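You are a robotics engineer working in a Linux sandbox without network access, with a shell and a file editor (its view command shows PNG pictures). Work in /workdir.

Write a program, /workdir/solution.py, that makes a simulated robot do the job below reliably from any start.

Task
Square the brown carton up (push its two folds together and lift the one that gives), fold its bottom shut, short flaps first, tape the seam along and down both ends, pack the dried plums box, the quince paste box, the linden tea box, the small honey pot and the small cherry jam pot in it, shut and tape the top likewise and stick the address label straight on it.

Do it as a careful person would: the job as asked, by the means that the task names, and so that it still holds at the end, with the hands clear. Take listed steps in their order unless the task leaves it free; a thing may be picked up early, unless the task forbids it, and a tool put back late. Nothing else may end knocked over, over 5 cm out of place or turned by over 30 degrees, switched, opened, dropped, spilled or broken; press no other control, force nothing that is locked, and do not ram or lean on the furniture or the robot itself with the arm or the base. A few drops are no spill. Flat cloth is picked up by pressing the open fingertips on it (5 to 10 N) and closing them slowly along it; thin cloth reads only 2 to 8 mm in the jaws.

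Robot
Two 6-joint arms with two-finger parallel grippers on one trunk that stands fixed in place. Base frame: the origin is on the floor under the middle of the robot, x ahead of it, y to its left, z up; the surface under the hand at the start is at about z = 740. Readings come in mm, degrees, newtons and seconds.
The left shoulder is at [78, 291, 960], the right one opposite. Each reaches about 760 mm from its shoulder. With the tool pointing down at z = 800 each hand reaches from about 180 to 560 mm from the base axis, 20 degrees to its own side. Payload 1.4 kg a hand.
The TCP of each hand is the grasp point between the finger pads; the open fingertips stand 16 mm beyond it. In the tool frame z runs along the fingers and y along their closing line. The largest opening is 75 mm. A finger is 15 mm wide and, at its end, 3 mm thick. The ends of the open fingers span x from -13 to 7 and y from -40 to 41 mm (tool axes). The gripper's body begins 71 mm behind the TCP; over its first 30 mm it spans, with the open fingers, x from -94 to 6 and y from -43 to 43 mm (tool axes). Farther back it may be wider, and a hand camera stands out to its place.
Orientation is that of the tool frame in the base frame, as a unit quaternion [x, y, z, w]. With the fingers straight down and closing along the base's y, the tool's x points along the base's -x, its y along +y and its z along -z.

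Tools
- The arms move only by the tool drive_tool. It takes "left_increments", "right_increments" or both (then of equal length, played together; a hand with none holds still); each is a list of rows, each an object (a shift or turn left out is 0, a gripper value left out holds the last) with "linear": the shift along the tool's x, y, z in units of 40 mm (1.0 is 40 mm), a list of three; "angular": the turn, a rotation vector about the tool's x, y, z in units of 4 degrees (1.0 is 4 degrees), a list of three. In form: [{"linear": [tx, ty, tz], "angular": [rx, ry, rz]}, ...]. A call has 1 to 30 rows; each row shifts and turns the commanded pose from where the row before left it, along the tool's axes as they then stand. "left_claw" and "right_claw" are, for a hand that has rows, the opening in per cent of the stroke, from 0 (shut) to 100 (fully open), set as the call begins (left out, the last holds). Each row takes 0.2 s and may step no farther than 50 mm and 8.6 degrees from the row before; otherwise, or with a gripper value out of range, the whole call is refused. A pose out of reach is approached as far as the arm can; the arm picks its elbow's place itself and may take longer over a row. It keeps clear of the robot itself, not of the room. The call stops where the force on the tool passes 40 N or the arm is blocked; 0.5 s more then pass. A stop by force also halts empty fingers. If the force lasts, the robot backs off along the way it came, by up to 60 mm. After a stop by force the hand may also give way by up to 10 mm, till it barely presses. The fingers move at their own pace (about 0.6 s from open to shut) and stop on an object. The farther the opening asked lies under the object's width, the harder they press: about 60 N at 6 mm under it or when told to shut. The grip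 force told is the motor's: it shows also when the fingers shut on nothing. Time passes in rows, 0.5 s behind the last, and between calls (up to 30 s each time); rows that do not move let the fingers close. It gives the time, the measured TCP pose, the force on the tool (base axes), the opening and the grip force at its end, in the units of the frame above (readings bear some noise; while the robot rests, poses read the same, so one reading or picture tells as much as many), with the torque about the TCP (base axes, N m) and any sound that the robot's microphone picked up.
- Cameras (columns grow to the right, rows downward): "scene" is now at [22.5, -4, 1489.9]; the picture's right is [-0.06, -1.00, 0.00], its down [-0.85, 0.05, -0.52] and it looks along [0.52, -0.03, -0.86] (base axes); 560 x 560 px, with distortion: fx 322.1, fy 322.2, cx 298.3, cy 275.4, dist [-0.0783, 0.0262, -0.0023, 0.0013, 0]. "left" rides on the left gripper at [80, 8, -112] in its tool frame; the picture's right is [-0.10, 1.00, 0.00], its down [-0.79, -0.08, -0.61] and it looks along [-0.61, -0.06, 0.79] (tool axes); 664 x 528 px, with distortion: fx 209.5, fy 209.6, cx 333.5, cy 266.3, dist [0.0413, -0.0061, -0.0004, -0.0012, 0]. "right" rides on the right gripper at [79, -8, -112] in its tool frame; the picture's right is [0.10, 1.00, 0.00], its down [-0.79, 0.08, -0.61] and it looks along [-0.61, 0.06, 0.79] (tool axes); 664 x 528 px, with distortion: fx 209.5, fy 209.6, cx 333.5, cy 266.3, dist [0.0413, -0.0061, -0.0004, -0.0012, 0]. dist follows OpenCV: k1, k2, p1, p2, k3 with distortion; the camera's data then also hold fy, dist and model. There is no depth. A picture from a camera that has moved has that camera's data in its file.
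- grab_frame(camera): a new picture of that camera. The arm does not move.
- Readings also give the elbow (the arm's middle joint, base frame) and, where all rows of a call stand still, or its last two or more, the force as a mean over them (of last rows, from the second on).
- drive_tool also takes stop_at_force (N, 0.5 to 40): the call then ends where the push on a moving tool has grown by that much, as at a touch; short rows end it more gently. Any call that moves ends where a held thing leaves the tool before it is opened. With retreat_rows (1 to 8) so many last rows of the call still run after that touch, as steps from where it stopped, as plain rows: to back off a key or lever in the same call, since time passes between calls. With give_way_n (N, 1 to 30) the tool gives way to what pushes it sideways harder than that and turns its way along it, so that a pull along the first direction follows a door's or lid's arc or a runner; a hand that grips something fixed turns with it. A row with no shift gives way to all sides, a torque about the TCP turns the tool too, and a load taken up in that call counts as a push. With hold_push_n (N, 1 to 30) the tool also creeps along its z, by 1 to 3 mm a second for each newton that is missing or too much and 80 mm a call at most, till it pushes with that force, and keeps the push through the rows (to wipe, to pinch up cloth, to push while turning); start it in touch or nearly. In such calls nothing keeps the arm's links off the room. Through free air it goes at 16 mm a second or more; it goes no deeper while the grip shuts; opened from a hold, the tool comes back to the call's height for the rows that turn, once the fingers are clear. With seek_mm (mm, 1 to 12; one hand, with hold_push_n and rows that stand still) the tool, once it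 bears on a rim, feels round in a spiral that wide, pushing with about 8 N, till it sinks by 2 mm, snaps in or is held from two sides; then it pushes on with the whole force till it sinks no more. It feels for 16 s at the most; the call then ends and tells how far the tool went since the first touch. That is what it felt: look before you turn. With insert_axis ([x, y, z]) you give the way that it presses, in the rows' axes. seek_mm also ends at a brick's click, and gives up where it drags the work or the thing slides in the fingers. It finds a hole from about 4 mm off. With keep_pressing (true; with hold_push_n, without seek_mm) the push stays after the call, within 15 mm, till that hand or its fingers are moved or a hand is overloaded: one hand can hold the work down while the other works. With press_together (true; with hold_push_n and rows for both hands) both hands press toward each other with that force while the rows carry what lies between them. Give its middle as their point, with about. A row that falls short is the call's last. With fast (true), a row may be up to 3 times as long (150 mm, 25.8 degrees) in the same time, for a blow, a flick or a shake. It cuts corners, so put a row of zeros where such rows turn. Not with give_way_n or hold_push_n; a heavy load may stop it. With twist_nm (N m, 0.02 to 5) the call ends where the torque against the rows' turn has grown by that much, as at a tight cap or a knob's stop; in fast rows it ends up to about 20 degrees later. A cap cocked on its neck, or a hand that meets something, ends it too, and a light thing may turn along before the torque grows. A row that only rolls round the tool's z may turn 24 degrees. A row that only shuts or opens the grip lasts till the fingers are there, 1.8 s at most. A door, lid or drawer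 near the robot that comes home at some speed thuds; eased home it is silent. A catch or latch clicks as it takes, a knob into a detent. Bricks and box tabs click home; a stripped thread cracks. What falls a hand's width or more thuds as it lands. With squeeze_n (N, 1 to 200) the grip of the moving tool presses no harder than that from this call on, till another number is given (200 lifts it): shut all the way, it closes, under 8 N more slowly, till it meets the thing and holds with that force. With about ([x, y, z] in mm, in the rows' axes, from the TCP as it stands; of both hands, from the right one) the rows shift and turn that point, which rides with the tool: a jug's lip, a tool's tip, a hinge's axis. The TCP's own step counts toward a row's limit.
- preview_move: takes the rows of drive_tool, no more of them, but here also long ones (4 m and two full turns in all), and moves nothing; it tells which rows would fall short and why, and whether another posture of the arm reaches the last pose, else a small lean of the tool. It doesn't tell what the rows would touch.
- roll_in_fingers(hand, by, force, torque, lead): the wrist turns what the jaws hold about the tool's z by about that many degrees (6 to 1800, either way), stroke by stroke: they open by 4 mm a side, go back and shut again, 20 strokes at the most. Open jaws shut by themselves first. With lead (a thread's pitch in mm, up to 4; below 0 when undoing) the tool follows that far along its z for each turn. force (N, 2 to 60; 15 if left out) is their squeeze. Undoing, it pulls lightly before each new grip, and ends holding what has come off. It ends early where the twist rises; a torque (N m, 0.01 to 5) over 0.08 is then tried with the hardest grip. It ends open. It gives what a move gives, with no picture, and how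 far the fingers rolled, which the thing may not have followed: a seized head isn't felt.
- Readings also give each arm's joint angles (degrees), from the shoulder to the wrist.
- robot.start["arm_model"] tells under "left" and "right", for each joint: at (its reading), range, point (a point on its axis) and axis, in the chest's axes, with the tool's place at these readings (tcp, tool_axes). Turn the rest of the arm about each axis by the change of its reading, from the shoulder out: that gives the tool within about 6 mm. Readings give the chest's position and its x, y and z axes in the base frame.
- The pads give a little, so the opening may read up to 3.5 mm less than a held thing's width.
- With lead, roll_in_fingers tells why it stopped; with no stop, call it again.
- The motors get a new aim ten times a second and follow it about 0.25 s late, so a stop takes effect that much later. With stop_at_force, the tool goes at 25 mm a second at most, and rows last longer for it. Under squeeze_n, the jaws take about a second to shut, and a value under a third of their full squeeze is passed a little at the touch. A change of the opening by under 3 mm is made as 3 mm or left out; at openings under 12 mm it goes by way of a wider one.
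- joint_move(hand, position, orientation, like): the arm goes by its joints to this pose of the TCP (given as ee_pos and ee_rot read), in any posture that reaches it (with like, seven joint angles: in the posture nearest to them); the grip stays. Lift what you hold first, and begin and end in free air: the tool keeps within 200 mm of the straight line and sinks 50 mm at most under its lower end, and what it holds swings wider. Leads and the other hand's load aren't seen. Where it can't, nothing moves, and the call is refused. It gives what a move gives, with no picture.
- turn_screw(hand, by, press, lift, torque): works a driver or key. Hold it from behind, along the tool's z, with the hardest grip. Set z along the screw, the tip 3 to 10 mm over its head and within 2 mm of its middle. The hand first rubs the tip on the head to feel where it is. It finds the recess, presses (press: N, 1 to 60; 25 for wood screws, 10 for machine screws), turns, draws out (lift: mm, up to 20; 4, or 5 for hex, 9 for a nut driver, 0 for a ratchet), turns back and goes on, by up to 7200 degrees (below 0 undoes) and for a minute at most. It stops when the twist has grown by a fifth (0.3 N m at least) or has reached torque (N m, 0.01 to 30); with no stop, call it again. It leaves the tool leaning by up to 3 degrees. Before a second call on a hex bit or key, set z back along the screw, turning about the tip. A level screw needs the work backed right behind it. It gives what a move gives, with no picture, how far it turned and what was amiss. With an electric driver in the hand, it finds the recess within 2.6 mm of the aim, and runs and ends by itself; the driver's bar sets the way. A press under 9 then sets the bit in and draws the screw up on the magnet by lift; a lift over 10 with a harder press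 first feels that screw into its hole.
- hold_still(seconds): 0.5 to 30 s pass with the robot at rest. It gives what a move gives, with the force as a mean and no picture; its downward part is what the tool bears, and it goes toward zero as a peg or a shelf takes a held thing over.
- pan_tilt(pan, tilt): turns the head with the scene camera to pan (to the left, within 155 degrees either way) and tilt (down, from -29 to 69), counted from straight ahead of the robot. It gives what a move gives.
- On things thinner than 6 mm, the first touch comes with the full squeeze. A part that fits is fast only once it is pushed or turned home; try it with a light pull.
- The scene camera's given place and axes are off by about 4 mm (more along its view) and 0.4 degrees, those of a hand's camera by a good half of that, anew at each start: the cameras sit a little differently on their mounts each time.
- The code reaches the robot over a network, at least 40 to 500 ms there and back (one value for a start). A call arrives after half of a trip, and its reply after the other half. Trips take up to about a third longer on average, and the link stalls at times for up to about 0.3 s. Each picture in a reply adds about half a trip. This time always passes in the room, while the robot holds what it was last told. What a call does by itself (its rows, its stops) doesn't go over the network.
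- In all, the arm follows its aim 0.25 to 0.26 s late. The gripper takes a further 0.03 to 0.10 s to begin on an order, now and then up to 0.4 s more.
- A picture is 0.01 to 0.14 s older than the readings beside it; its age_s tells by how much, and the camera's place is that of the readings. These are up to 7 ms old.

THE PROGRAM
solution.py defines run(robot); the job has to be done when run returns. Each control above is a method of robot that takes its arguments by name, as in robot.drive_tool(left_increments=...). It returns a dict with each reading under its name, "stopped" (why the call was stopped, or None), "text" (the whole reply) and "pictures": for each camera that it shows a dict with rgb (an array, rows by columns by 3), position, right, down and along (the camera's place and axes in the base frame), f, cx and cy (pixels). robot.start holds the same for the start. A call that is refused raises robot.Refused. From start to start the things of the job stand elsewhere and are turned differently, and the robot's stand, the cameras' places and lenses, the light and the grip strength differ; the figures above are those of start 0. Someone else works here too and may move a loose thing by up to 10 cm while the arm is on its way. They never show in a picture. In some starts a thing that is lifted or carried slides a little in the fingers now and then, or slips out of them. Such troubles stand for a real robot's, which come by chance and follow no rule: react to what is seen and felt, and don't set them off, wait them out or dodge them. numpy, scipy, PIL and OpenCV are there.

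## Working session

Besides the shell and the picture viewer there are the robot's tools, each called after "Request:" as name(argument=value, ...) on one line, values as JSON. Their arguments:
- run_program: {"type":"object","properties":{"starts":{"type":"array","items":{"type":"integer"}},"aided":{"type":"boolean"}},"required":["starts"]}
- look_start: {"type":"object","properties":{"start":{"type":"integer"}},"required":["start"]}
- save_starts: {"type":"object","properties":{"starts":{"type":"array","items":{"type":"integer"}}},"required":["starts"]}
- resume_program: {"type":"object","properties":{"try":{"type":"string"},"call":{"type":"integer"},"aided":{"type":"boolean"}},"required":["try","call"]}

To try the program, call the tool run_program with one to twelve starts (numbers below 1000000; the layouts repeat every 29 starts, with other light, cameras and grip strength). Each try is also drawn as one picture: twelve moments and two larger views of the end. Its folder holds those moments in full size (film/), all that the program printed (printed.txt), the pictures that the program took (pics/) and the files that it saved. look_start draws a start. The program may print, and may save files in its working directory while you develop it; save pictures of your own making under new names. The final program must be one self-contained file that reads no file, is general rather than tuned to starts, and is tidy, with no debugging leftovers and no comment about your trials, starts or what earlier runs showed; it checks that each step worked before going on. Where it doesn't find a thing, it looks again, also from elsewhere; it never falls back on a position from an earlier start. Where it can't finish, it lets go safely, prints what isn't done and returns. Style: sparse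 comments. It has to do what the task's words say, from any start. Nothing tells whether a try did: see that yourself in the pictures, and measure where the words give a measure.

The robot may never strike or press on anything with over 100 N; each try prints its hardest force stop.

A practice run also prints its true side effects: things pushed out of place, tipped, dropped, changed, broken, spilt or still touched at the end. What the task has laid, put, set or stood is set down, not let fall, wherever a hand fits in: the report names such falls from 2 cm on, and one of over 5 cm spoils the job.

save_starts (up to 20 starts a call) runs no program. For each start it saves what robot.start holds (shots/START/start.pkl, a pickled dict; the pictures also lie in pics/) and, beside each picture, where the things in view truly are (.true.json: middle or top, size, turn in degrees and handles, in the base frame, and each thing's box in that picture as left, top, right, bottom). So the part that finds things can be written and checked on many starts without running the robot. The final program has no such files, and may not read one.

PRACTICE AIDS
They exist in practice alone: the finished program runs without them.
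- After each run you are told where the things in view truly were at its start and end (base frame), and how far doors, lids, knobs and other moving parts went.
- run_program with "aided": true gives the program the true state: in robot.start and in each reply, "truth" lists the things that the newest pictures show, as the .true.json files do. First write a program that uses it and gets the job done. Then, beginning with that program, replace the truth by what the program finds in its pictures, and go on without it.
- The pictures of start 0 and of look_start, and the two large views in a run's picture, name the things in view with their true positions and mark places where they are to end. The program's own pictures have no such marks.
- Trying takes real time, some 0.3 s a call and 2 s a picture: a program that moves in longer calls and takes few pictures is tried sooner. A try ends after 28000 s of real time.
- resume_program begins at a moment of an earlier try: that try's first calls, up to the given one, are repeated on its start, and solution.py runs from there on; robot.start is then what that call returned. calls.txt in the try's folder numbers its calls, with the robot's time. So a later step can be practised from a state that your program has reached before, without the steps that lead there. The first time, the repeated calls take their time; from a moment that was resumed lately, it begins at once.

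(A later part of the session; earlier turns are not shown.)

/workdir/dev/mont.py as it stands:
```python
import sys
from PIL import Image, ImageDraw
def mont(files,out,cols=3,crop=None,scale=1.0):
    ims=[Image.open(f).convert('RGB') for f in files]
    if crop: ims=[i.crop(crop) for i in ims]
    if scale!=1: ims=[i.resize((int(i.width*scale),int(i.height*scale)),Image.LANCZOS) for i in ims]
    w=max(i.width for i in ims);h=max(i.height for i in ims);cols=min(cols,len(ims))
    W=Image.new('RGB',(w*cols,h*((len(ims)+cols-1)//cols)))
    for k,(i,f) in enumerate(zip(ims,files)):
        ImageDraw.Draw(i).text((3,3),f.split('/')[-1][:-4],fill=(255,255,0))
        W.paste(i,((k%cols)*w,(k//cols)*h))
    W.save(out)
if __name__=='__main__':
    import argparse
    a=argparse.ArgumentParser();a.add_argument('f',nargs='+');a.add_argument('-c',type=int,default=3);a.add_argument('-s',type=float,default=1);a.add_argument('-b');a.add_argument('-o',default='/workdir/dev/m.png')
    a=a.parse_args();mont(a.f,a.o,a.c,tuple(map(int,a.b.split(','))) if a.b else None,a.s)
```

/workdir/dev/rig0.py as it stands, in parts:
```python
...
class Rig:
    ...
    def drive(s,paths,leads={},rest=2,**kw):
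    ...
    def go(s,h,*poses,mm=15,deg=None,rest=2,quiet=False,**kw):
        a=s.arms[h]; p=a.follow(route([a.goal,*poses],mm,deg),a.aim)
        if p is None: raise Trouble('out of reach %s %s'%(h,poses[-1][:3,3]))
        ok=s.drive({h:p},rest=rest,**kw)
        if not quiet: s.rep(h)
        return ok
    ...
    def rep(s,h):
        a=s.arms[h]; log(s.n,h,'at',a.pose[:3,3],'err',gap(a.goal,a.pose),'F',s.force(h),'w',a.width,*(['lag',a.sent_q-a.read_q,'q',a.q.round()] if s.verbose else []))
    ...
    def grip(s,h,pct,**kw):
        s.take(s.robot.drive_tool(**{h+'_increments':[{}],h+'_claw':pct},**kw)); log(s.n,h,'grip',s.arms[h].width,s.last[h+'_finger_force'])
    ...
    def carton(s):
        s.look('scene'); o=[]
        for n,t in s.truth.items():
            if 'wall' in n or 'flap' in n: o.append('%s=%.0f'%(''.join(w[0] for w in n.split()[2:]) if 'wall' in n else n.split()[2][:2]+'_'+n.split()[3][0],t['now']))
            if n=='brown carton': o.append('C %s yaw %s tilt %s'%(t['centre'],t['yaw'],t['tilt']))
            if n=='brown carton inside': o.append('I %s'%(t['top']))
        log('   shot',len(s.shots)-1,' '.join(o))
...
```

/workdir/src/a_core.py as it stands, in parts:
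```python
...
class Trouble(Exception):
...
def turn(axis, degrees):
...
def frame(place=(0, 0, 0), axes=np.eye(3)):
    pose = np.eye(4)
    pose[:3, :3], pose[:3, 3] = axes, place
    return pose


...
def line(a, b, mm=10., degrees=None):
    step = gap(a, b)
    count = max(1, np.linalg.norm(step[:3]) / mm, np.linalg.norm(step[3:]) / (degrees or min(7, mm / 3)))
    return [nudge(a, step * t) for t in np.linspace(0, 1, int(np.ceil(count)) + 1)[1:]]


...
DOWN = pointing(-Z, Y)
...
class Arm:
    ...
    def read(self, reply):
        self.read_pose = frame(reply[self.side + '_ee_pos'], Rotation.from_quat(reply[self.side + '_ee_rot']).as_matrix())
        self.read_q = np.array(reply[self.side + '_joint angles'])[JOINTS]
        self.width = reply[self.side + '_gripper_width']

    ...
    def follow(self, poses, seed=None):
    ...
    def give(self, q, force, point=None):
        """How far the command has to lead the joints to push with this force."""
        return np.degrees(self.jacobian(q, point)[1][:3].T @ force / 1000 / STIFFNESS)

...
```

View /workdir/dev/m.png

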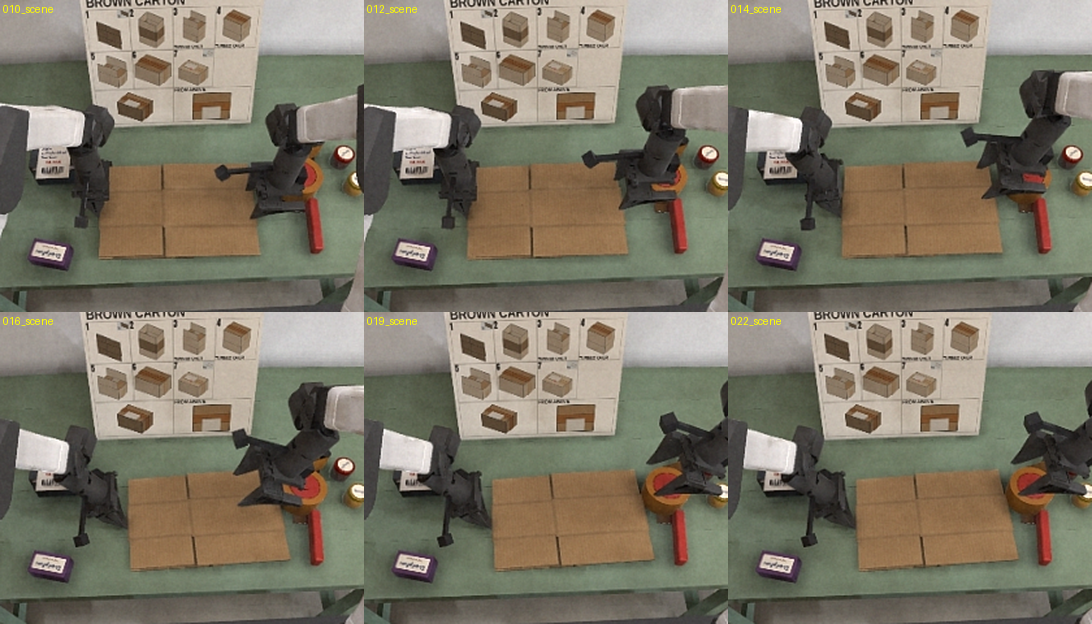

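```bash
cd /workdir && ls -la . dev src && cat src/a_core.py
```

```text
.:
total 40
drwxr-xr-x  8 agent agent 4096 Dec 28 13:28 .
drwxr-xr-x 22 root  root  4096 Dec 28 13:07 ..
drwxr-xr-x  3 agent agent 4096 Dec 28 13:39 dev
drwxr-xr-x  2 agent agent 4096 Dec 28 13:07 pics
drwxr-xr-x 12 agent agent 4096 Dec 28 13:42 runs
drwxr-xr-x 31 agent agent 4096 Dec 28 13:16 shots
-rw-r--r--  1 agent agent  239 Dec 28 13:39 solution.py
drwxr-xr-x  3 agent agent 4096 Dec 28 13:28 src
drwxr-xr-x  3 agent agent 4096 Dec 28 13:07 start0

dev:
total 2600
drwxr-xr-x 3 agent agent   4096 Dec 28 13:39 .
drwxr-xr-x 8 agent agent   4096 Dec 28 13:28 ..
drwxr-xr-x 2 agent agent   4096 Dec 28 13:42 __pycache__
-rw-r--r-- 1 agent agent   4049 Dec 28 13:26 calfit.py
-rw-r--r-- 1 agent agent    939 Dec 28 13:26 calmodel.py
-rw-r--r-- 1 agent agent   2539 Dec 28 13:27 calmodel2.py
-rw-r--r-- 1 agent agent    783 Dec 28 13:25 cam.py
-rw-r--r-- 1 agent agent   1594 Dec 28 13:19 kin.py
-rwxr-xr-x 1 agent agent    331 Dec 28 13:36 last.sh
-rw-r--r-- 1 agent agent   2071 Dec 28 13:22 lib0.py
-rw-r--r-- 1 agent agent 964711 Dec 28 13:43 m.png
-rw-r--r-- 1 agent agent 883145 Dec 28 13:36 m2.png
-rw-r--r-- 1 agent agent    971 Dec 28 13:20 mont.py
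-rw-r--r-- 1 agent agent   5622 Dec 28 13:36 rig0.py
-rw-r--r-- 1 agent agent 745309 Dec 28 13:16 sheet.png
-rw-r--r-- 1 agent agent   1003 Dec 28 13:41 steps.py
-rw-r--r-- 1 agent agent    606 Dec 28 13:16 summ.py
-rw-r--r-- 1 agent agent    887 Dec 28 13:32 view.py

src:
total 20
drwxr-xr-x 3 agent agent 4096 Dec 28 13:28 .
drwxr-xr-x 8 agent agent 4096 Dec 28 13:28 ..
drwxr-xr-x 2 agent agent 4096 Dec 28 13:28 __pycache__
-rw-r--r-- 1 agent agent 7546 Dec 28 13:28 a_core.py
import itertools

import cv2
import numpy as np
from scipy import ndimage
from scipy.spatial.transform import Rotation

TABLE = 740.0
X, Y, Z = np.eye(3)
SIDES = ('left', 'right')
SIGN = {'left': 1, 'right': -1}
JOINTS = [0, 1, 3, 4, 5, 6]
STIFFNESS = np.array([80., 80, 80, 10, 10, 10])          # N m per radian
DEADBAND = np.array([.22, .9, .72, .7, .8, .58])         # degrees that friction holds a joint back


class Trouble(Exception):
    pass


# ---------------------------------------------------------------- geometry

def unit(v):
    return np.asarray(v, float) / np.linalg.norm(v)


def turn(axis, degrees):
    x, y, z = unit(axis)
    c, s = np.cos(np.radians(degrees)), np.sin(np.radians(degrees))
    k = 1 - c
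    return np.array([[c + x * x * k, x * y * k - z * s, x * z * k + y * s],
                     [x * y * k + z * s, c + y * y * k, y * z * k - x * s],
                     [x * z * k - y * s, y * z * k + x * s, c + z * z * k]])


def frame(place=(0, 0, 0), axes=np.eye(3)):
    pose = np.eye(4)
    pose[:3, :3], pose[:3, 3] = axes, place
    return pose


def apply(pose, points):
    return np.asarray(points, float) @ pose[:3, :3].T + pose[:3, 3]


def inverse(pose):
    return frame(-pose[:3, :3].T @ pose[:3, 3], pose[:3, :3].T)


def swing(point, axis, degrees):
    axes = turn(axis, degrees)
    return frame(point - axes @ np.asarray(point, float), axes)


def nudge(pose, step):
    """The pose shifted by step[:3] mm and turned in place by step[3:] degrees, in base axes."""
    return frame(pose[:3, 3] + step[:3], cv2.Rodrigues(np.radians(step[3:]))[0] @ pose[:3, :3])


def gap(a, b):
    """The step that nudges pose a to pose b."""
    spin = Rotation.from_matrix(b[:3, :3] @ a[:3, :3].T).as_rotvec(degrees=True)
    return np.r_[b[:3, 3] - a[:3, 3], spin]


def pointing(along, closing):
    """Tool axes with the fingers along one direction, closing along another."""
    z = unit(along)
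    y = unit(closing - z * (z @ closing))
    return np.c_[np.cross(y, z), y, z]


def line(a, b, mm=10., degrees=None):
    step = gap(a, b)
    count = max(1, np.linalg.norm(step[:3]) / mm, np.linalg.norm(step[3:]) / (degrees or min(7, mm / 3)))
    return [nudge(a, step * t) for t in np.linspace(0, 1, int(np.ceil(count)) + 1)[1:]]


def route(poses, mm=10., degrees=None):
    return [p for a, b in zip(poses, poses[1:]) for p in line(a, b, mm, degrees)]


def wrap(degrees, period=360.):
    return (degrees + period / 2) % period - period / 2


def heading(v):
    return np.degrees(np.arctan2(v[1], v[0]))


def level(degrees):
    return np.array([np.cos(np.radians(degrees)), np.sin(np.radians(degrees)), 0])


DOWN = pointing(-Z, Y)


# ---------------------------------------------------------------- arms

class Arm:
    """One arm. Poses and joint angles are true ones unless they are called read or sent."""

    def __init__(self, start, side):
        model = start['arm_model'][side]
        chest = frame(start['chest position'], Rotation.from_matrix(np.array(start['chest axes']).T).as_matrix())
        self.side = side
        self.zero = np.array(model['at'])[JOINTS]
        self.limits = np.array(model['range'])[JOINTS] + [2, -2]
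        self.limits[2, 0] = 22
        self.points = apply(chest, np.array(model['point'])[JOINTS])
        self.axes = np.array([unit(chest[:3, :3] @ a) for a in np.array(model['axis'])[JOINTS]])
        self.tool = chest @ frame(model['tcp'], Rotation.from_matrix(np.array(model['tool_axes']).T).as_matrix())
        self.offset = np.zeros(6)
        self.read(start)
        self.lens = inverse(self.read_pose) @ camera_pose(start['pictures'][side])
        self.reset()

    def read(self, reply):
        self.read_pose = frame(reply[self.side + '_ee_pos'], Rotation.from_quat(reply[self.side + '_ee_rot']).as_matrix())
        self.read_q = np.array(reply[self.side + '_joint angles'])[JOINTS]
        self.width = reply[self.side + '_gripper_width']

    def reset(self):
        self.sent, self.sent_q = self.read_pose, self.read_q
        self.aim, self.rub, self.lead = self.q, np.zeros(6), np.zeros(6)

    @property
    def q(self):
        return self.read_q + self.offset

    @property
    def pose(self):
        return self.forward(self.q) @ inverse(self.forward(self.read_q)) @ self.read_pose

    @property
    def goal(self):
        return self.forward(self.aim)

    def links(self, q):
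        axes, place, points, directions = np.eye(3), np.zeros(3), [], []
        for point, axis, angle in zip(self.points, self.axes, q - self.zero):
            points.append(axes @ point + place)
            directions.append(axes @ axis)
            axes = axes @ turn(axis, angle)
            place = points[-1] - axes @ point
        return frame(place, axes) @ self.tool, np.array(points), np.array(directions)

    def forward(self, q):
        return self.links(q)[0]

    def jacobian(self, q, point=None):
        pose, points, directions = self.links(q)
        point = pose[:3, 3] if point is None else point
        return pose, np.vstack([np.cross(directions, point - points).T, directions.T])

    def solve(self, pose, seed=None):
        """Joint angles for a pose, or None where it is out of reach."""
        if seed is None:
            wrist = apply(pose, [-44, 0, -166]) - self.points[0]
            seed = np.array([heading(wrist) * self.axes[0, 2], 35, 85, 40, 90, 0])
        q, weight = np.array(seed, float), np.array([1, 1, 1, 150, 150, 150.])
        low, high = self.limits.T + self.offset
        for _ in range(40):
            now, jacobian = self.jacobian(q)
            miss = gap(now, pose) * weight * np.r_[1, 1, 1, [np.pi / 180] * 3]
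            if np.linalg.norm(miss) < .05:
                return q
            jacobian *= weight[:, None]
            step = np.degrees(np.linalg.solve(jacobian.T @ jacobian + 9 * np.eye(6), jacobian.T @ miss))
            moved = np.clip(q + step * min(1, 30 / np.abs(step).max()), low, high)
            if np.abs(moved - q).max() < .003:
                break
            q = moved
        return q if np.linalg.norm(miss) < .5 else None

    def follow(self, poses, seed=None):
        path = []
        for pose in poses:
            seed = self.solve(pose, seed)
            if seed is None:
                return None
            path.append(seed)
        return path

    def give(self, q, force, point=None):
        """How far the command has to lead the joints to push with this force."""
        return np.degrees(self.jacobian(q, point)[1][:3].T @ force / 1000 / STIFFNESS)

    def rows(self, path, leads):
        """Rows for a joint path; the command runs ahead of each joint by its friction."""
        rows = []
        for q, lead in zip(path, leads):
            self.rub = np.clip(self.rub + (q - self.aim) / .15, -1, 1)
            self.aim, self.lead = q, lead
            low, high = (self.limits + [-1.5, 1.5]).T
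            self.sent_q = np.clip(q - self.offset + lead + self.rub * DEADBAND, low, high)
            steps = []
            for pose in line(self.sent, self.forward(self.sent_q), 48, 8.4):
                step = gap(self.sent, pose).reshape(2, 3) @ self.sent[:3, :3]
                steps.append({'linear': (step[0] / 40).tolist(), 'angular': (step[1] / 4).tolist()})
                self.sent = pose
            rows.append(steps)
        return rows


def camera_pose(picture):
    axes = np.c_[picture['right'], picture['down'], picture['along']]
    return frame(picture['position'], Rotation.from_matrix(axes).as_matrix())
```

```bash
cd /workdir && cat dev/rig0.py && cat dev/steps.py && cat solution.py && cat dev/last.sh
```

```text
import sys; sys.path[:0]=['/workdir/src','/workdir/dev']
from a_core import *
import pickle
np.set_printoptions(precision=1,suppress=True,linewidth=190)
LOG=open('log.txt','w') if __name__!='__main__' else None
def log(*a): print(*a,file=LOG,flush=True)
CAL={'left':([0.07,-0.24,1.23,-1.04,1.12,5.24],[-1.8,-1.9,0,-0.05,-0.39,0.03]),'right':([-0.16,-0.6,1.43,-1.2,0.25,6.6],[2.3,-1.5,-4,0.06,0.09,0.09])}
class Rig:
    def __init__(s,robot):
        s.robot=robot; s.last=robot.start; s.n=0; s.shots=[]
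        if 'arm_model' not in robot.start or 'left' not in robot.start.get('pictures',{}):
            st=pickle.load(open('/workdir/shots/12/start.pkl','rb'))
        else: st=robot.start
        s.arms={h:Arm(st,h) for h in SIDES}
        for h,a in s.arms.items():
            a.offset=np.array(CAL[h][0]); m=np.array(CAL[h][1]); a.lens=nudge(a.lens,m); a.read(robot.start); a.reset()
        s.left,s.right=s.arms['left'],s.arms['right']
    def take(s,r):
        s.last=r; s.n+=1
        for a in s.arms.values(): a.read(r)
        return r
    def drive(s,paths,leads={},rest=2,**kw):
        n=max(len(p) for p in paths.values())+rest; rows={}
        for h,p in paths.items():
            a=s.arms[h]; l=list(leads.get(h,[a.lead]*len(p)))
            rows[h]=a.rows(list(p)+[p[-1]]*(n-len(p)),l+[l[-1]]*(n-len(l)))
        flat={h:[] for h in paths}
        for i in range(n):
            m=max(len(r[i]) for r in rows.values())
            for h in paths: flat[h]+=rows[h][i]+[{}]*(m-len(rows[h][i]))
        n=len(flat[h]); k=int(np.ceil(n/np.ceil(n/30)))
        for i in range(0,n,k):
            r=s.take(s.robot.drive_tool(**{h+'_increments':f[i:i+k] for h,f in flat.items()},**kw))
            extra=[l for l in r['text'].split('\n') if not l.startswith(('left_','right_','time','chest','head','left joints','right joints'))]
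            if extra: log('   TEXT',extra)
            if r['stopped']:
                log('   STOPPED',r['stopped'])
                for h in paths: s.arms[h].reset()
                return False
        return True
    def go(s,h,*poses,mm=15,deg=None,rest=2,quiet=False,**kw):
        a=s.arms[h]; p=a.follow(route([a.goal,*poses],mm,deg),a.aim)
        if p is None: raise Trouble('out of reach %s %s'%(h,poses[-1][:3,3]))
        ok=s.drive({h:p},rest=rest,**kw)
        if not quiet: s.rep(h)
        return ok
    def both(s,L,R,rest=2,**kw):
        ps={h:s.arms[h].follow(p,s.arms[h].aim) for h,p in(('left',L),('right',R))}
        for h in SIDES:
            if ps[h] is None: raise Trouble('out of reach '+h)
        ok=s.drive(ps,rest=rest,**kw); s.rep('left'); s.rep('right'); return ok
    def jgo(s,h,pose,deg=5,**kw):
        a=s.arms[h]; q=a.solve(pose)
        if q is None: raise Trouble('out of reach %s %s'%(h,pose[:3,3]))
        n=int(np.abs(q-a.aim).max()/deg)+1
        s.drive({h:list(np.linspace(a.aim,q,n+1)[1:])},**kw); s.rep(h)
    def rep(s,h):
        a=s.arms[h]; log(s.n,h,'at',a.pose[:3,3],'err',gap(a.goal,a.pose),'F',s.force(h),'w',a.width,*(['lag',a.sent_q-a.read_q,'q',a.q.round()] if s.verbose else []))
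    verbose=False
    def force(s,h):
        a=s.arms[h]; lag=a.sent_q-a.read_q-a.rub*DEADBAND*.7; Jm=a.jacobian(a.q)[1][:3].T/1000
        M=np.degrees(Jm/STIFFNESS[:,None])/DEADBAND[:,None]
        return np.linalg.lstsq(M,lag/DEADBAND,rcond=None)[0]
    def free(s,h): s.arms[h].lead=np.zeros(6)
    def grip(s,h,pct,**kw):
        s.take(s.robot.drive_tool(**{h+'_increments':[{}],h+'_claw':pct},**kw)); log(s.n,h,'grip',s.arms[h].width,s.last[h+'_finger_force'])
    def settle(s,h,n=2):
        a=s.arms[h]
        for i in range(n):
            e=a.aim-a.q
            move=abs(e)>.15; a.rub=np.where(move,np.sign(e),a.rub)
            lag=a.sent_q-a.read_q; was=np.sign(lag-a.lead)
            lead=a.lead+np.where(move&(was==np.sign(e)),e,0)
            s.drive({h:[a.aim]},{h:[lead]},rest=1)
        s.rep(h)
    def look(s,c):
        g=s.robot.grab_frame(camera=c); s.n+=1; p=g['pictures'][c]
        T=camera_pose(p) if c=='scene' else s.arms[c].pose@s.arms[c].lens
        s.shots.append((c,p,T,{h:(a.pose,a.width) for h,a in s.arms.items()},g.get('truth')))
        pickle.dump(s.shots[-1],open('shot%02d.pkl'%(len(s.shots)-1),'wb'))
        s.truth={t['name']:t for t in g.get('truth') or []}
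        return p
    def carton(s):
        s.look('scene'); o=[]
        for n,t in s.truth.items():
            if 'wall' in n or 'flap' in n: o.append('%s=%.0f'%(''.join(w[0] for w in n.split()[2:]) if 'wall' in n else n.split()[2][:2]+'_'+n.split()[3][0],t['now']))
            if n=='brown carton': o.append('C %s yaw %s tilt %s'%(t['centre'],t['yaw'],t['tilt']))
            if n=='brown carton inside': o.append('I %s'%(t['top']))
        log('   shot',len(s.shots)-1,' '.join(o))
def P(x,y,z,yaw=0,pitch=0,roll=0):
    """yaw: heading of the lean; pitch: lean of the fingers from straight down toward that heading; roll about the fingers"""
    return frame([x,y,z],turn(Z,yaw)@turn(Y,-pitch)@DOWN@turn(Z,roll))
def viewpose(a,cam,target,ok=lambda T:True):
    best=None
    d=unit(np.array(target,float)-cam)
    for up in(25,32,18,38):
        v=np.array([0,-np.sin(np.radians(up)),np.cos(np.radians(up))])
        R0=Rotation.align_vectors([d],[v])[0].as_matrix()
        for r in range(0,360,10):
            T=frame(cam,turn(d,r)@R0)@inverse(a.lens); q=a.solve(T)
            if q is None or not ok(T): continue
            sc=np.abs((q-[0,35,85,30,90,0])*[0,.3,.3,.5,1,.5]).sum()-T[2,3]*.5
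            if best is None or sc<best[0]: best=(sc,T)
        if best: return best[1]
    raise Trouble('no view')
from rig0 import *
def tip(T,t=(0,0,15)): return T@frame(-np.array(t,float))
def shift(a): return 75*np.clip(a-20,0,70)/70
def sq_L(a,x=425):
    y=135-shift(a)
    return tip(frame([x,y+3+max(0,a-75)*.12,739],turn(X,-max(0,min(a,120)-25)*.55)@DOWN))
def sq_R(a,push=30,x=435):
    y=135-shift(a)-220; r=150; t=np.radians(a)
    return tip(P(x,y-r*np.cos(t)+push*max(0.2,1-a/60),742+(r-min(a,60)/60*20)*np.sin(t),-90,-max(0,a-30)*.4),(6,0,15))
def square(b,upto=115,show=()):
    b.grip('left',0)
    b.go('left',P(400,150,900),frame([0,8,60])@sq_L(0),frame([0,8,0])@sq_L(0),mm=20)
    b.go('right',frame([0,-38,100])@sq_R(0),mm=15); b.go('right',frame([0,-38,0])@sq_R(0),mm=10)
    b.both([nudge(b.left.goal,gap(b.left.goal,sq_L(0))*t/12) for t in range(1,13)],[nudge(b.right.goal,gap(b.right.goal,sq_R(0))*t/12) for t in range(1,13)])
    a0=0
    for a in [*show,upto]:
        A=np.arange(a0+1.,a+.1,1 if a<=10 else 2); a0=A[-1]
        b.both([sq_L(x) for x in A],[sq_R(x) for x in A]); b.carton()
import sys; sys.path.insert(0,'/workdir/dev')
from steps import *
def run(robot):
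    b=Rig(robot)
    square(b,90,(10,30,60))
    b.go('right',frame([0,-100,30])@b.right.goal,mm=6); b.carton()
    robot.hold_still(seconds=10); b.carton()
#!/bin/bash
# usage: last.sh 'sed-selection of scene pics' [cols] [crop] [scale]
cd /workdir; R=$(ls -d runs/* | tail -1); echo $R; cut -c1-200 $R/log.txt | tail -n ${N:-60}; tail -5 $R/printed.txt
python3 dev/mont.py $(ls $R/pics/*${C:-scene}.png | grep -v 000_ | sed -n "${1:-p}") -c ${2:-3} -s ${4:-1.3} -b ${3:-170,80,450,320}
```

View /workdir/start0/pics/000_scene.png

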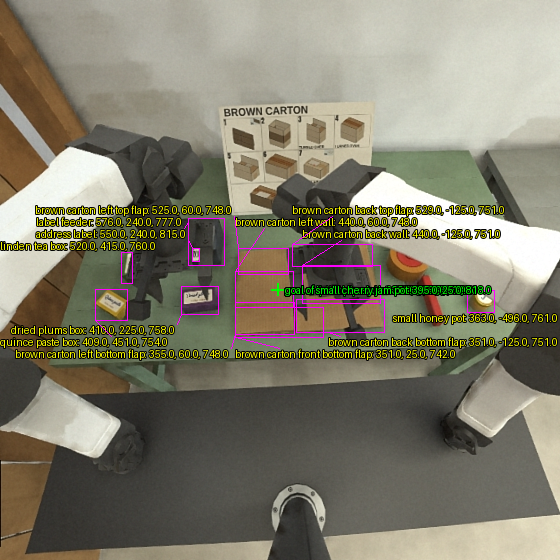

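```bash
cd /workdir && python3 -c "
import json
t=json.load(open('shots/12/pics/000_scene.true.json'))
print(type(t))
for x in (t if isinstance(t,list) else t.get('things',t)): print(x)
"; ls shots/12/pics
```

```text
<class 'dict'>
{'name': 'brown carton', 'centre': [440.0, 25.0, 742.0], 'size': [220.0, 101.0, 4.0], 'yaw': -90.0, 'tilt': 0, 'foot_top_z': [740.0, 743.0]}
{'name': 'dried plums box', 'centre': [327.0, 244.0, 758.0], 'size': [85.0, 52.0, 36.0], 'yaw': 77.0, 'tilt': 0, 'foot_top_z': [740.0, 776.0], 'box': [191, 263, 227, 289]}
{'name': 'brown carton inside', 'top': [395.0, 25.0, 818.0], 'size': [208.0, 138.0], 'yaw': -90.0}
{'name': 'quince paste box', 'centre': [357.0, 420.0, 754.0], 'size': [75.0, 48.0, 28.0], 'yaw': -6.0, 'tilt': 0, 'foot_top_z': [740.0, 768.0], 'box': [140, 256, 165, 283]}
{'name': 'linden tea box', 'centre': [530.0, 435.0, 760.0], 'size': [75.0, 50.0, 40.0], 'yaw': -176.0, 'tilt': 0, 'foot_top_z': [740.0, 780.0], 'box': [145, 206, 162, 234]}
{'name': 'small honey pot', 'centre': [483.0, -488.0, 761.0], 'size': [52.0, 52.0, 43.0], 'yaw': 83.0, 'tilt': 0, 'foot_top_z': [740.0, 783.0], 'box': [433, 211, 454, 232]}
{'name': 'small cherry jam pot', 'centre': [563.0, -473.0, 761.0], 'size': [52.0, 52.0, 43.0], 'yaw': 130.0, 'tilt': 0, 'foot_top_z': [740.0, 783.0], 'box': [423, 192, 443, 211]}
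{'name': 'address label', 'centre': [550.0, 240.0, 815.0], 'size': [76.0, 114.0, 0.0], 'yaw': -90.0, 'tilt': 0, 'foot_top_z': [814.0, 816.0], 'box': [213, 202, 219, 217]}
{'name': 'red tape gun', 'centre': [456.0, -341.0, 769.0], 'size': [307.0, 125.0, 58.0], 'yaw': 2.0, 'tilt': 0, 'foot_top_z': [740.0, 798.0], 'handles': [[363.0, -362.0, 769.0]], 'box': [376, 183, 423, 276]}
{'name': 'brown carton left bottom flap', 'centre': [355.0, 60.0, 748.0], 'handles': [[325.0, 36.0, 749.0]], 'moves': 'turns', 'axis': [0.0, -1.0, 0.03], 'pivot': [393.0, 60.0, 748.0], 'now': 0.0, 'shut_open': [90.0, 0.0], 'box': [248, 254, 297, 279]}
{'name': 'brown carton front bottom flap', 'centre': [351.0, 25.0, 742.0], 'handles': [[321.0, 61.0, 742.0]], 'moves': 'turns', 'axis': [0.0, 1.0, 0.0], 'pivot': [389.0, 25.0, 742.0], 'now': 0.0, 'shut_open': [90.0, 0.0], 'box': [249, 255, 321, 281]}
{'name': 'brown carton left wall', 'centre': [440.0, 60.0, 748.0], 'moves': 'turns', 'axis': [-1.0, 0.0, 0.0], 'pivot': [440.0, -15.0, 749.0], 'now': 2.0, 'shut_open': [90.0, 0.0], 'box': [248, 227, 297, 256]}
{'name': 'brown carton right bottom flap', 'centre': [355.0, -160.0, 744.0], 'handles': [[325.0, -136.0, 744.0]], 'moves': 'turns', 'axis': [0.0, 1.0, -0.03], 'pivot': [393.0, -160.0, 744.0], 'now': -0.0, 'shut_open': [90.0, 0.0]}
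{'name': 'brown carton left top flap', 'centre': [525.0, 60.0, 748.0], 'handles': [[555.0, 60.0, 748.0]], 'moves': 'turns', 'axis': [0.0, 1.0, -0.03], 'pivot': [487.0, 60.0, 748.0], 'now': 0.0, 'shut_open': [90.0, 0.0], 'box': [250, 208, 295, 229]}
{'name': 'brown carton back bottom flap', 'centre': [351.0, -125.0, 751.0], 'handles': [[321.0, -161.0, 751.0]], 'moves': 'turns', 'axis': [0.0, -1.0, 0.0], 'pivot': [389.0, -125.0, 751.0], 'now': 0.0, 'shut_open': [90.0, 0.0], 'box': [298, 252, 372, 278]}
{'name': 'label feeder', 'centre': [576.0, 240.0, 777.0], 'size': [120.0, 118.0, 75.0], 'yaw': -90.0, 'tilt': 0, 'foot_top_z': [740.0, 815.0], 'box': [206, 179, 237, 222]}
000_left.json
000_left.png
000_left.true.json
000_right.json
000_right.png
000_right.true.json
000_scene.json
000_scene.png
000_scene.true.json
```

View /workdir/dev/sheet.png

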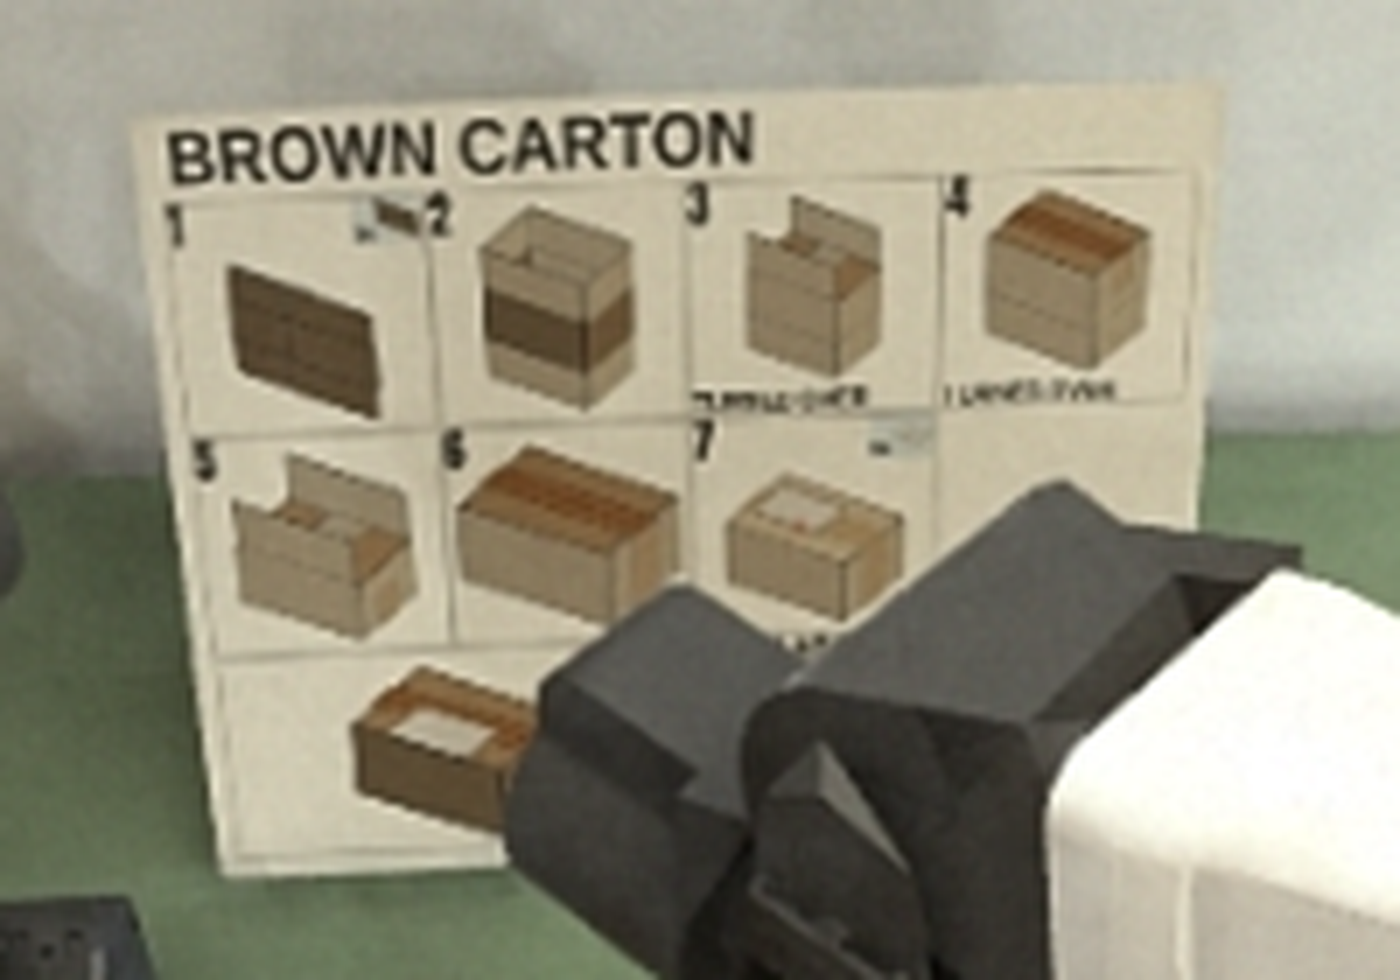

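```bash
cd /workdir && cat > dev/layouts.py <<'E'
import json,glob,numpy as np,cv2,sys
def things(s):
    T={}
    for f in glob.glob('/workdir/shots/%d/pics/*.true.json'%s):
        d=json.load(open(f))
        for t in d.get('things',d): T[t['name']]=t
    return T
def rect(c,size,yaw):
    a=np.radians(yaw); R=np.array([[np.cos(a),-np.sin(a)],[np.sin(a),np.cos(a)]])
    return np.array(c[:2])+(np.array([[1,1],[1,-1],[-1,-1],[-1,1]])*np.array(size[:2])/2)@R.T,R
if __name__=='__main__':
    k=.25; ims=[]
    for s in range(29):
        im=np.full((150,320,3),255,np.uint8); T=things(s)
        px=lambda p:np.int32(np.c_[160-np.atleast_2d(p)[:,1]*k,150-(np.atleast_2d(p)[:,0]-200)*k]*8)
        cv2.line(im,(0,int(150-55*k)),(320,int(150-55*k)),(200,200,200))
        for n,t in T.items():
            if n=='brown carton inside':
                _,R=rect(t['top'],[1,1],t['yaw']); c=np.array(t['top'][:2])+R@[75,45]
                cv2.fillPoly(im,[px(rect(c,[370,252],t['yaw'])[0])],(120,170,210),cv2.LINE_AA,3)
                cv2.fillPoly(im,[px(rect(c,[370,100],t['yaw'])[0])],(80,130,180),cv2.LINE_AA,3)
                cv2.circle(im,tuple(px(c+R@[185,0])[0]),24,(0,0,255),-1,cv2.LINE_AA,3)
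        for n,t in T.items():
            if 'carton' in n: continue
            if 'gun' in n:
                _,R=rect(t['centre'],[1,1],t['yaw']); o=np.array(t['centre'][:2])-R@[66.7,17.7]
                cv2.circle(im,tuple(px(o+R@[100,26])[0]),int(55*k*8),(0,120,255),-1,cv2.LINE_AA,3)
                cv2.polylines(im,[px(o+np.array([[-87,0],[100,0],[206,-33]])@R.T)],False,(0,0,200),5,cv2.LINE_AA,3)
            elif 'pot' in n: cv2.circle(im,tuple(px(t['centre'][:2])[0]),int(26*k*8),(0,200,220) if 'honey' in n else(0,0,120),-1,cv2.LINE_AA,3)
            else:
                col={'plums':(150,50,120),'quince':(0,200,220),'tea':(60,160,60),'feeder':(60,60,60)}
                c=next((v for kk,v in col.items() if kk in n),None)
                if c: cv2.fillPoly(im,[px(rect(t['centre'],t['size'],t['yaw'])[0])],c,cv2.LINE_AA,3)
                else: cv2.polylines(im,[px(rect(t['centre'],t['size'],t['yaw'])[0])],True,(255,0,0),1,cv2.LINE_AA,3)
        cv2.putText(im,str(s),(3,14),0,.5,(0,0,0)); cv2.rectangle(im,(0,0),(319,149),(0,0,0)); ims.append(im)
    ims.append(np.full_like(im,255))
    cv2.imwrite('/workdir/dev/m.png',np.vstack([np.hstack(ims[i:i+5]) for i in range(0,30,5)]))
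E
python3 dev/layouts.py
```

```text
(no output)
```

View /workdir/dev/m.png

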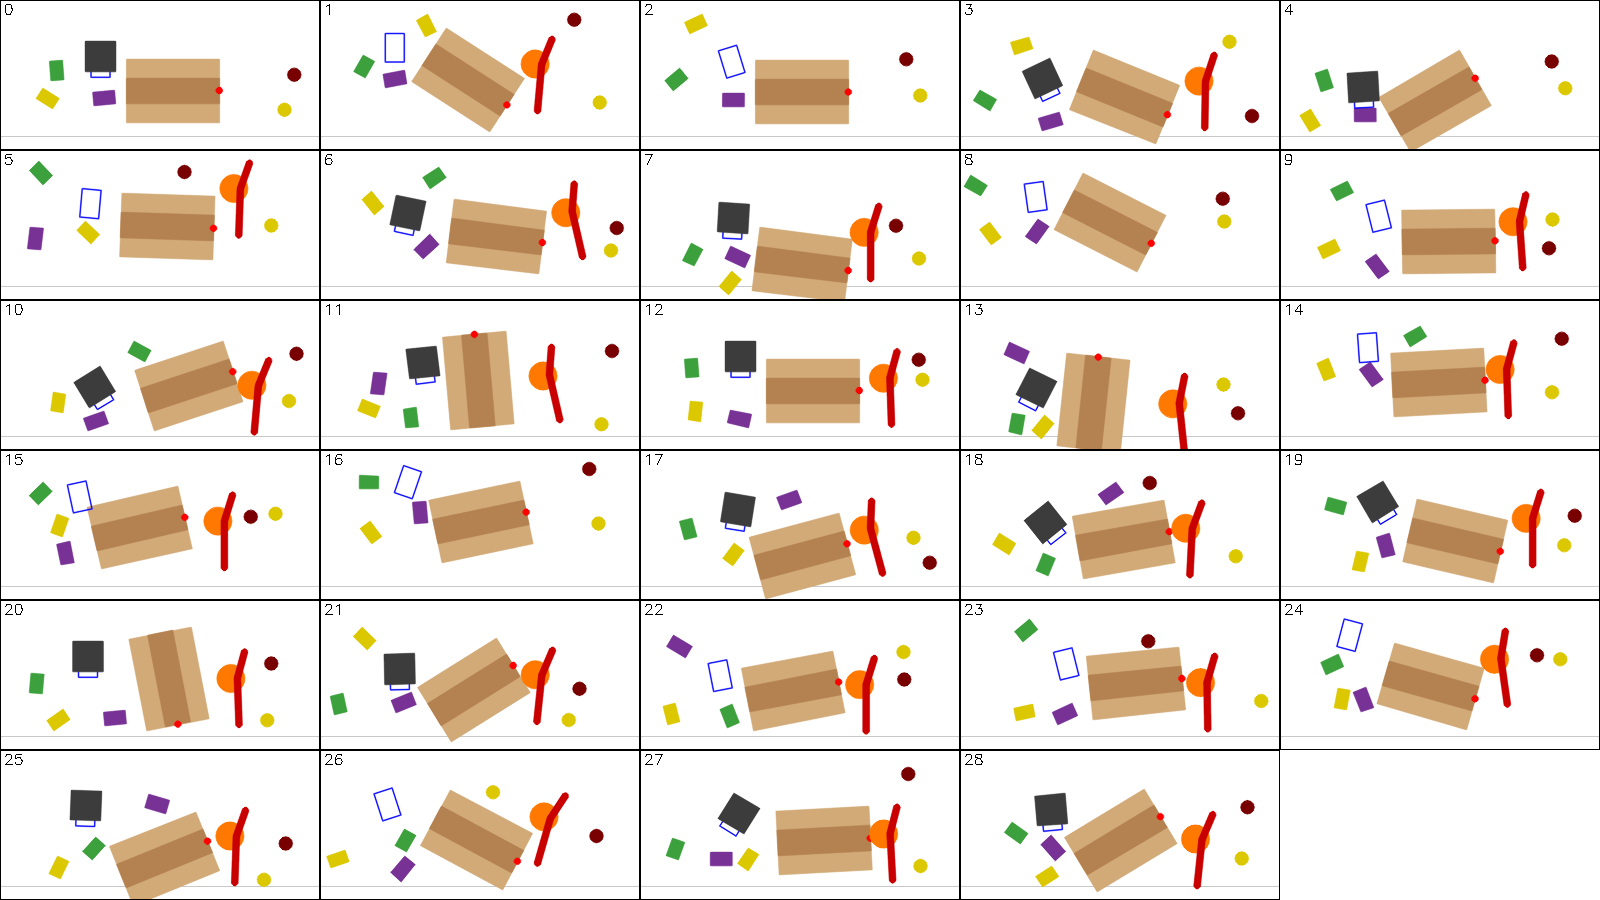

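```bash
cd /workdir && python3 - <<'E'
import re
s=open('dev/rig0.py').read()
s=s.replace("    def jgo(s","""    def push(s,L=None,R=None,FL=None,FR=None,rest=2,**kw):
        ps={};ls={}
        for h,p,F in(('left',L,FL),('right',R,FR)):
            if p is None: continue
            a=s.arms[h]; ps[h]=a.follow(p,a.aim)
            if ps[h] is None: raise Trouble('out of reach '+h)
            F=np.broadcast_to(np.zeros(3) if F is None else F,(len(p),3))
            ls[h]=[a.give(q,f) for q,f in zip(ps[h],F)]
        ok=s.drive(ps,ls,rest=rest,**kw)
        for h in ps: s.rep(h)
        return ok
    def jgo(s""")
open('dev/rig0.py','w').write(s)
E
cat > dev/steps.py <<'E'
from rig0 import *
def tip(T,t=(0,0,15)): return T@frame(-np.array(t,float))
def kframe(b):
    t={x['name']:x for x in b.robot.start['truth']}['brown carton']
    return frame([*t['centre'][:2],740],turn(Z,t['yaw']+90))
def sq_L(K,a,out=0):
    lean=np.interp(a,[0,35,90,130],[0,0,25,55])
    return K@tip(frame([0,110+4+out,1.5],turn(X,-lean)@DOWN))
def sq_R(K,a,out=0,low=0):
    t=np.radians(a); lean=np.interp(a,[0,90,130],[20,55,70])
    return K@tip(frame([0,-110-150*np.cos(t)-out,3+150*np.sin(t)-low],turn(X,lean)@DOWN),(0,-37.5,8))
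def square(b,K,show=(),F=6):
    b.grip('left',0)
    up=frame([0,0,90])
    b.go('left',up@sq_L(K,0,8),sq_L(K,0,8),mm=15)
    b.go('right',up@sq_R(K,2,12),sq_R(K,2,12),mm=15); b.carton()
    y=K[:3,1]; t=np.linspace(0,1,8)[1:]
    b.push([sq_L(K,0,8*(1-s)) for s in t],[sq_R(K,2,12*(1-s)) for s in t]); b.carton()
    b.push([sq_L(K,0) for s in t],[sq_R(K,2) for s in t],-np.outer(t,y)*F,np.outer(t,y)*F); b.carton()
    a0=2
    for a in show:
        A=np.arange(a0+1.,a+.1,1 if a<=10 else 2); a0=A[-1]; f=np.interp(A,[2,10,30],[F,3,1.5])
        b.push([sq_L(K,x) for x in A],[sq_R(K,x) for x in A],-np.outer(f,y),np.outer(f,y)); b.carton()
E
cat > solution.py <<'E'
import sys; sys.path.insert(0,'/workdir/dev')
from steps import *
def run(robot):
    b=Rig(robot); K=kframe(b)
    square(b,K,(6,10,30,60,90))
    b.push(R=line(b.right.goal,frame([0,-100,0])@b.right.goal,5)); b.carton()
    robot.hold_still(seconds=10); b.carton()
E
```

```text
(no output)
```

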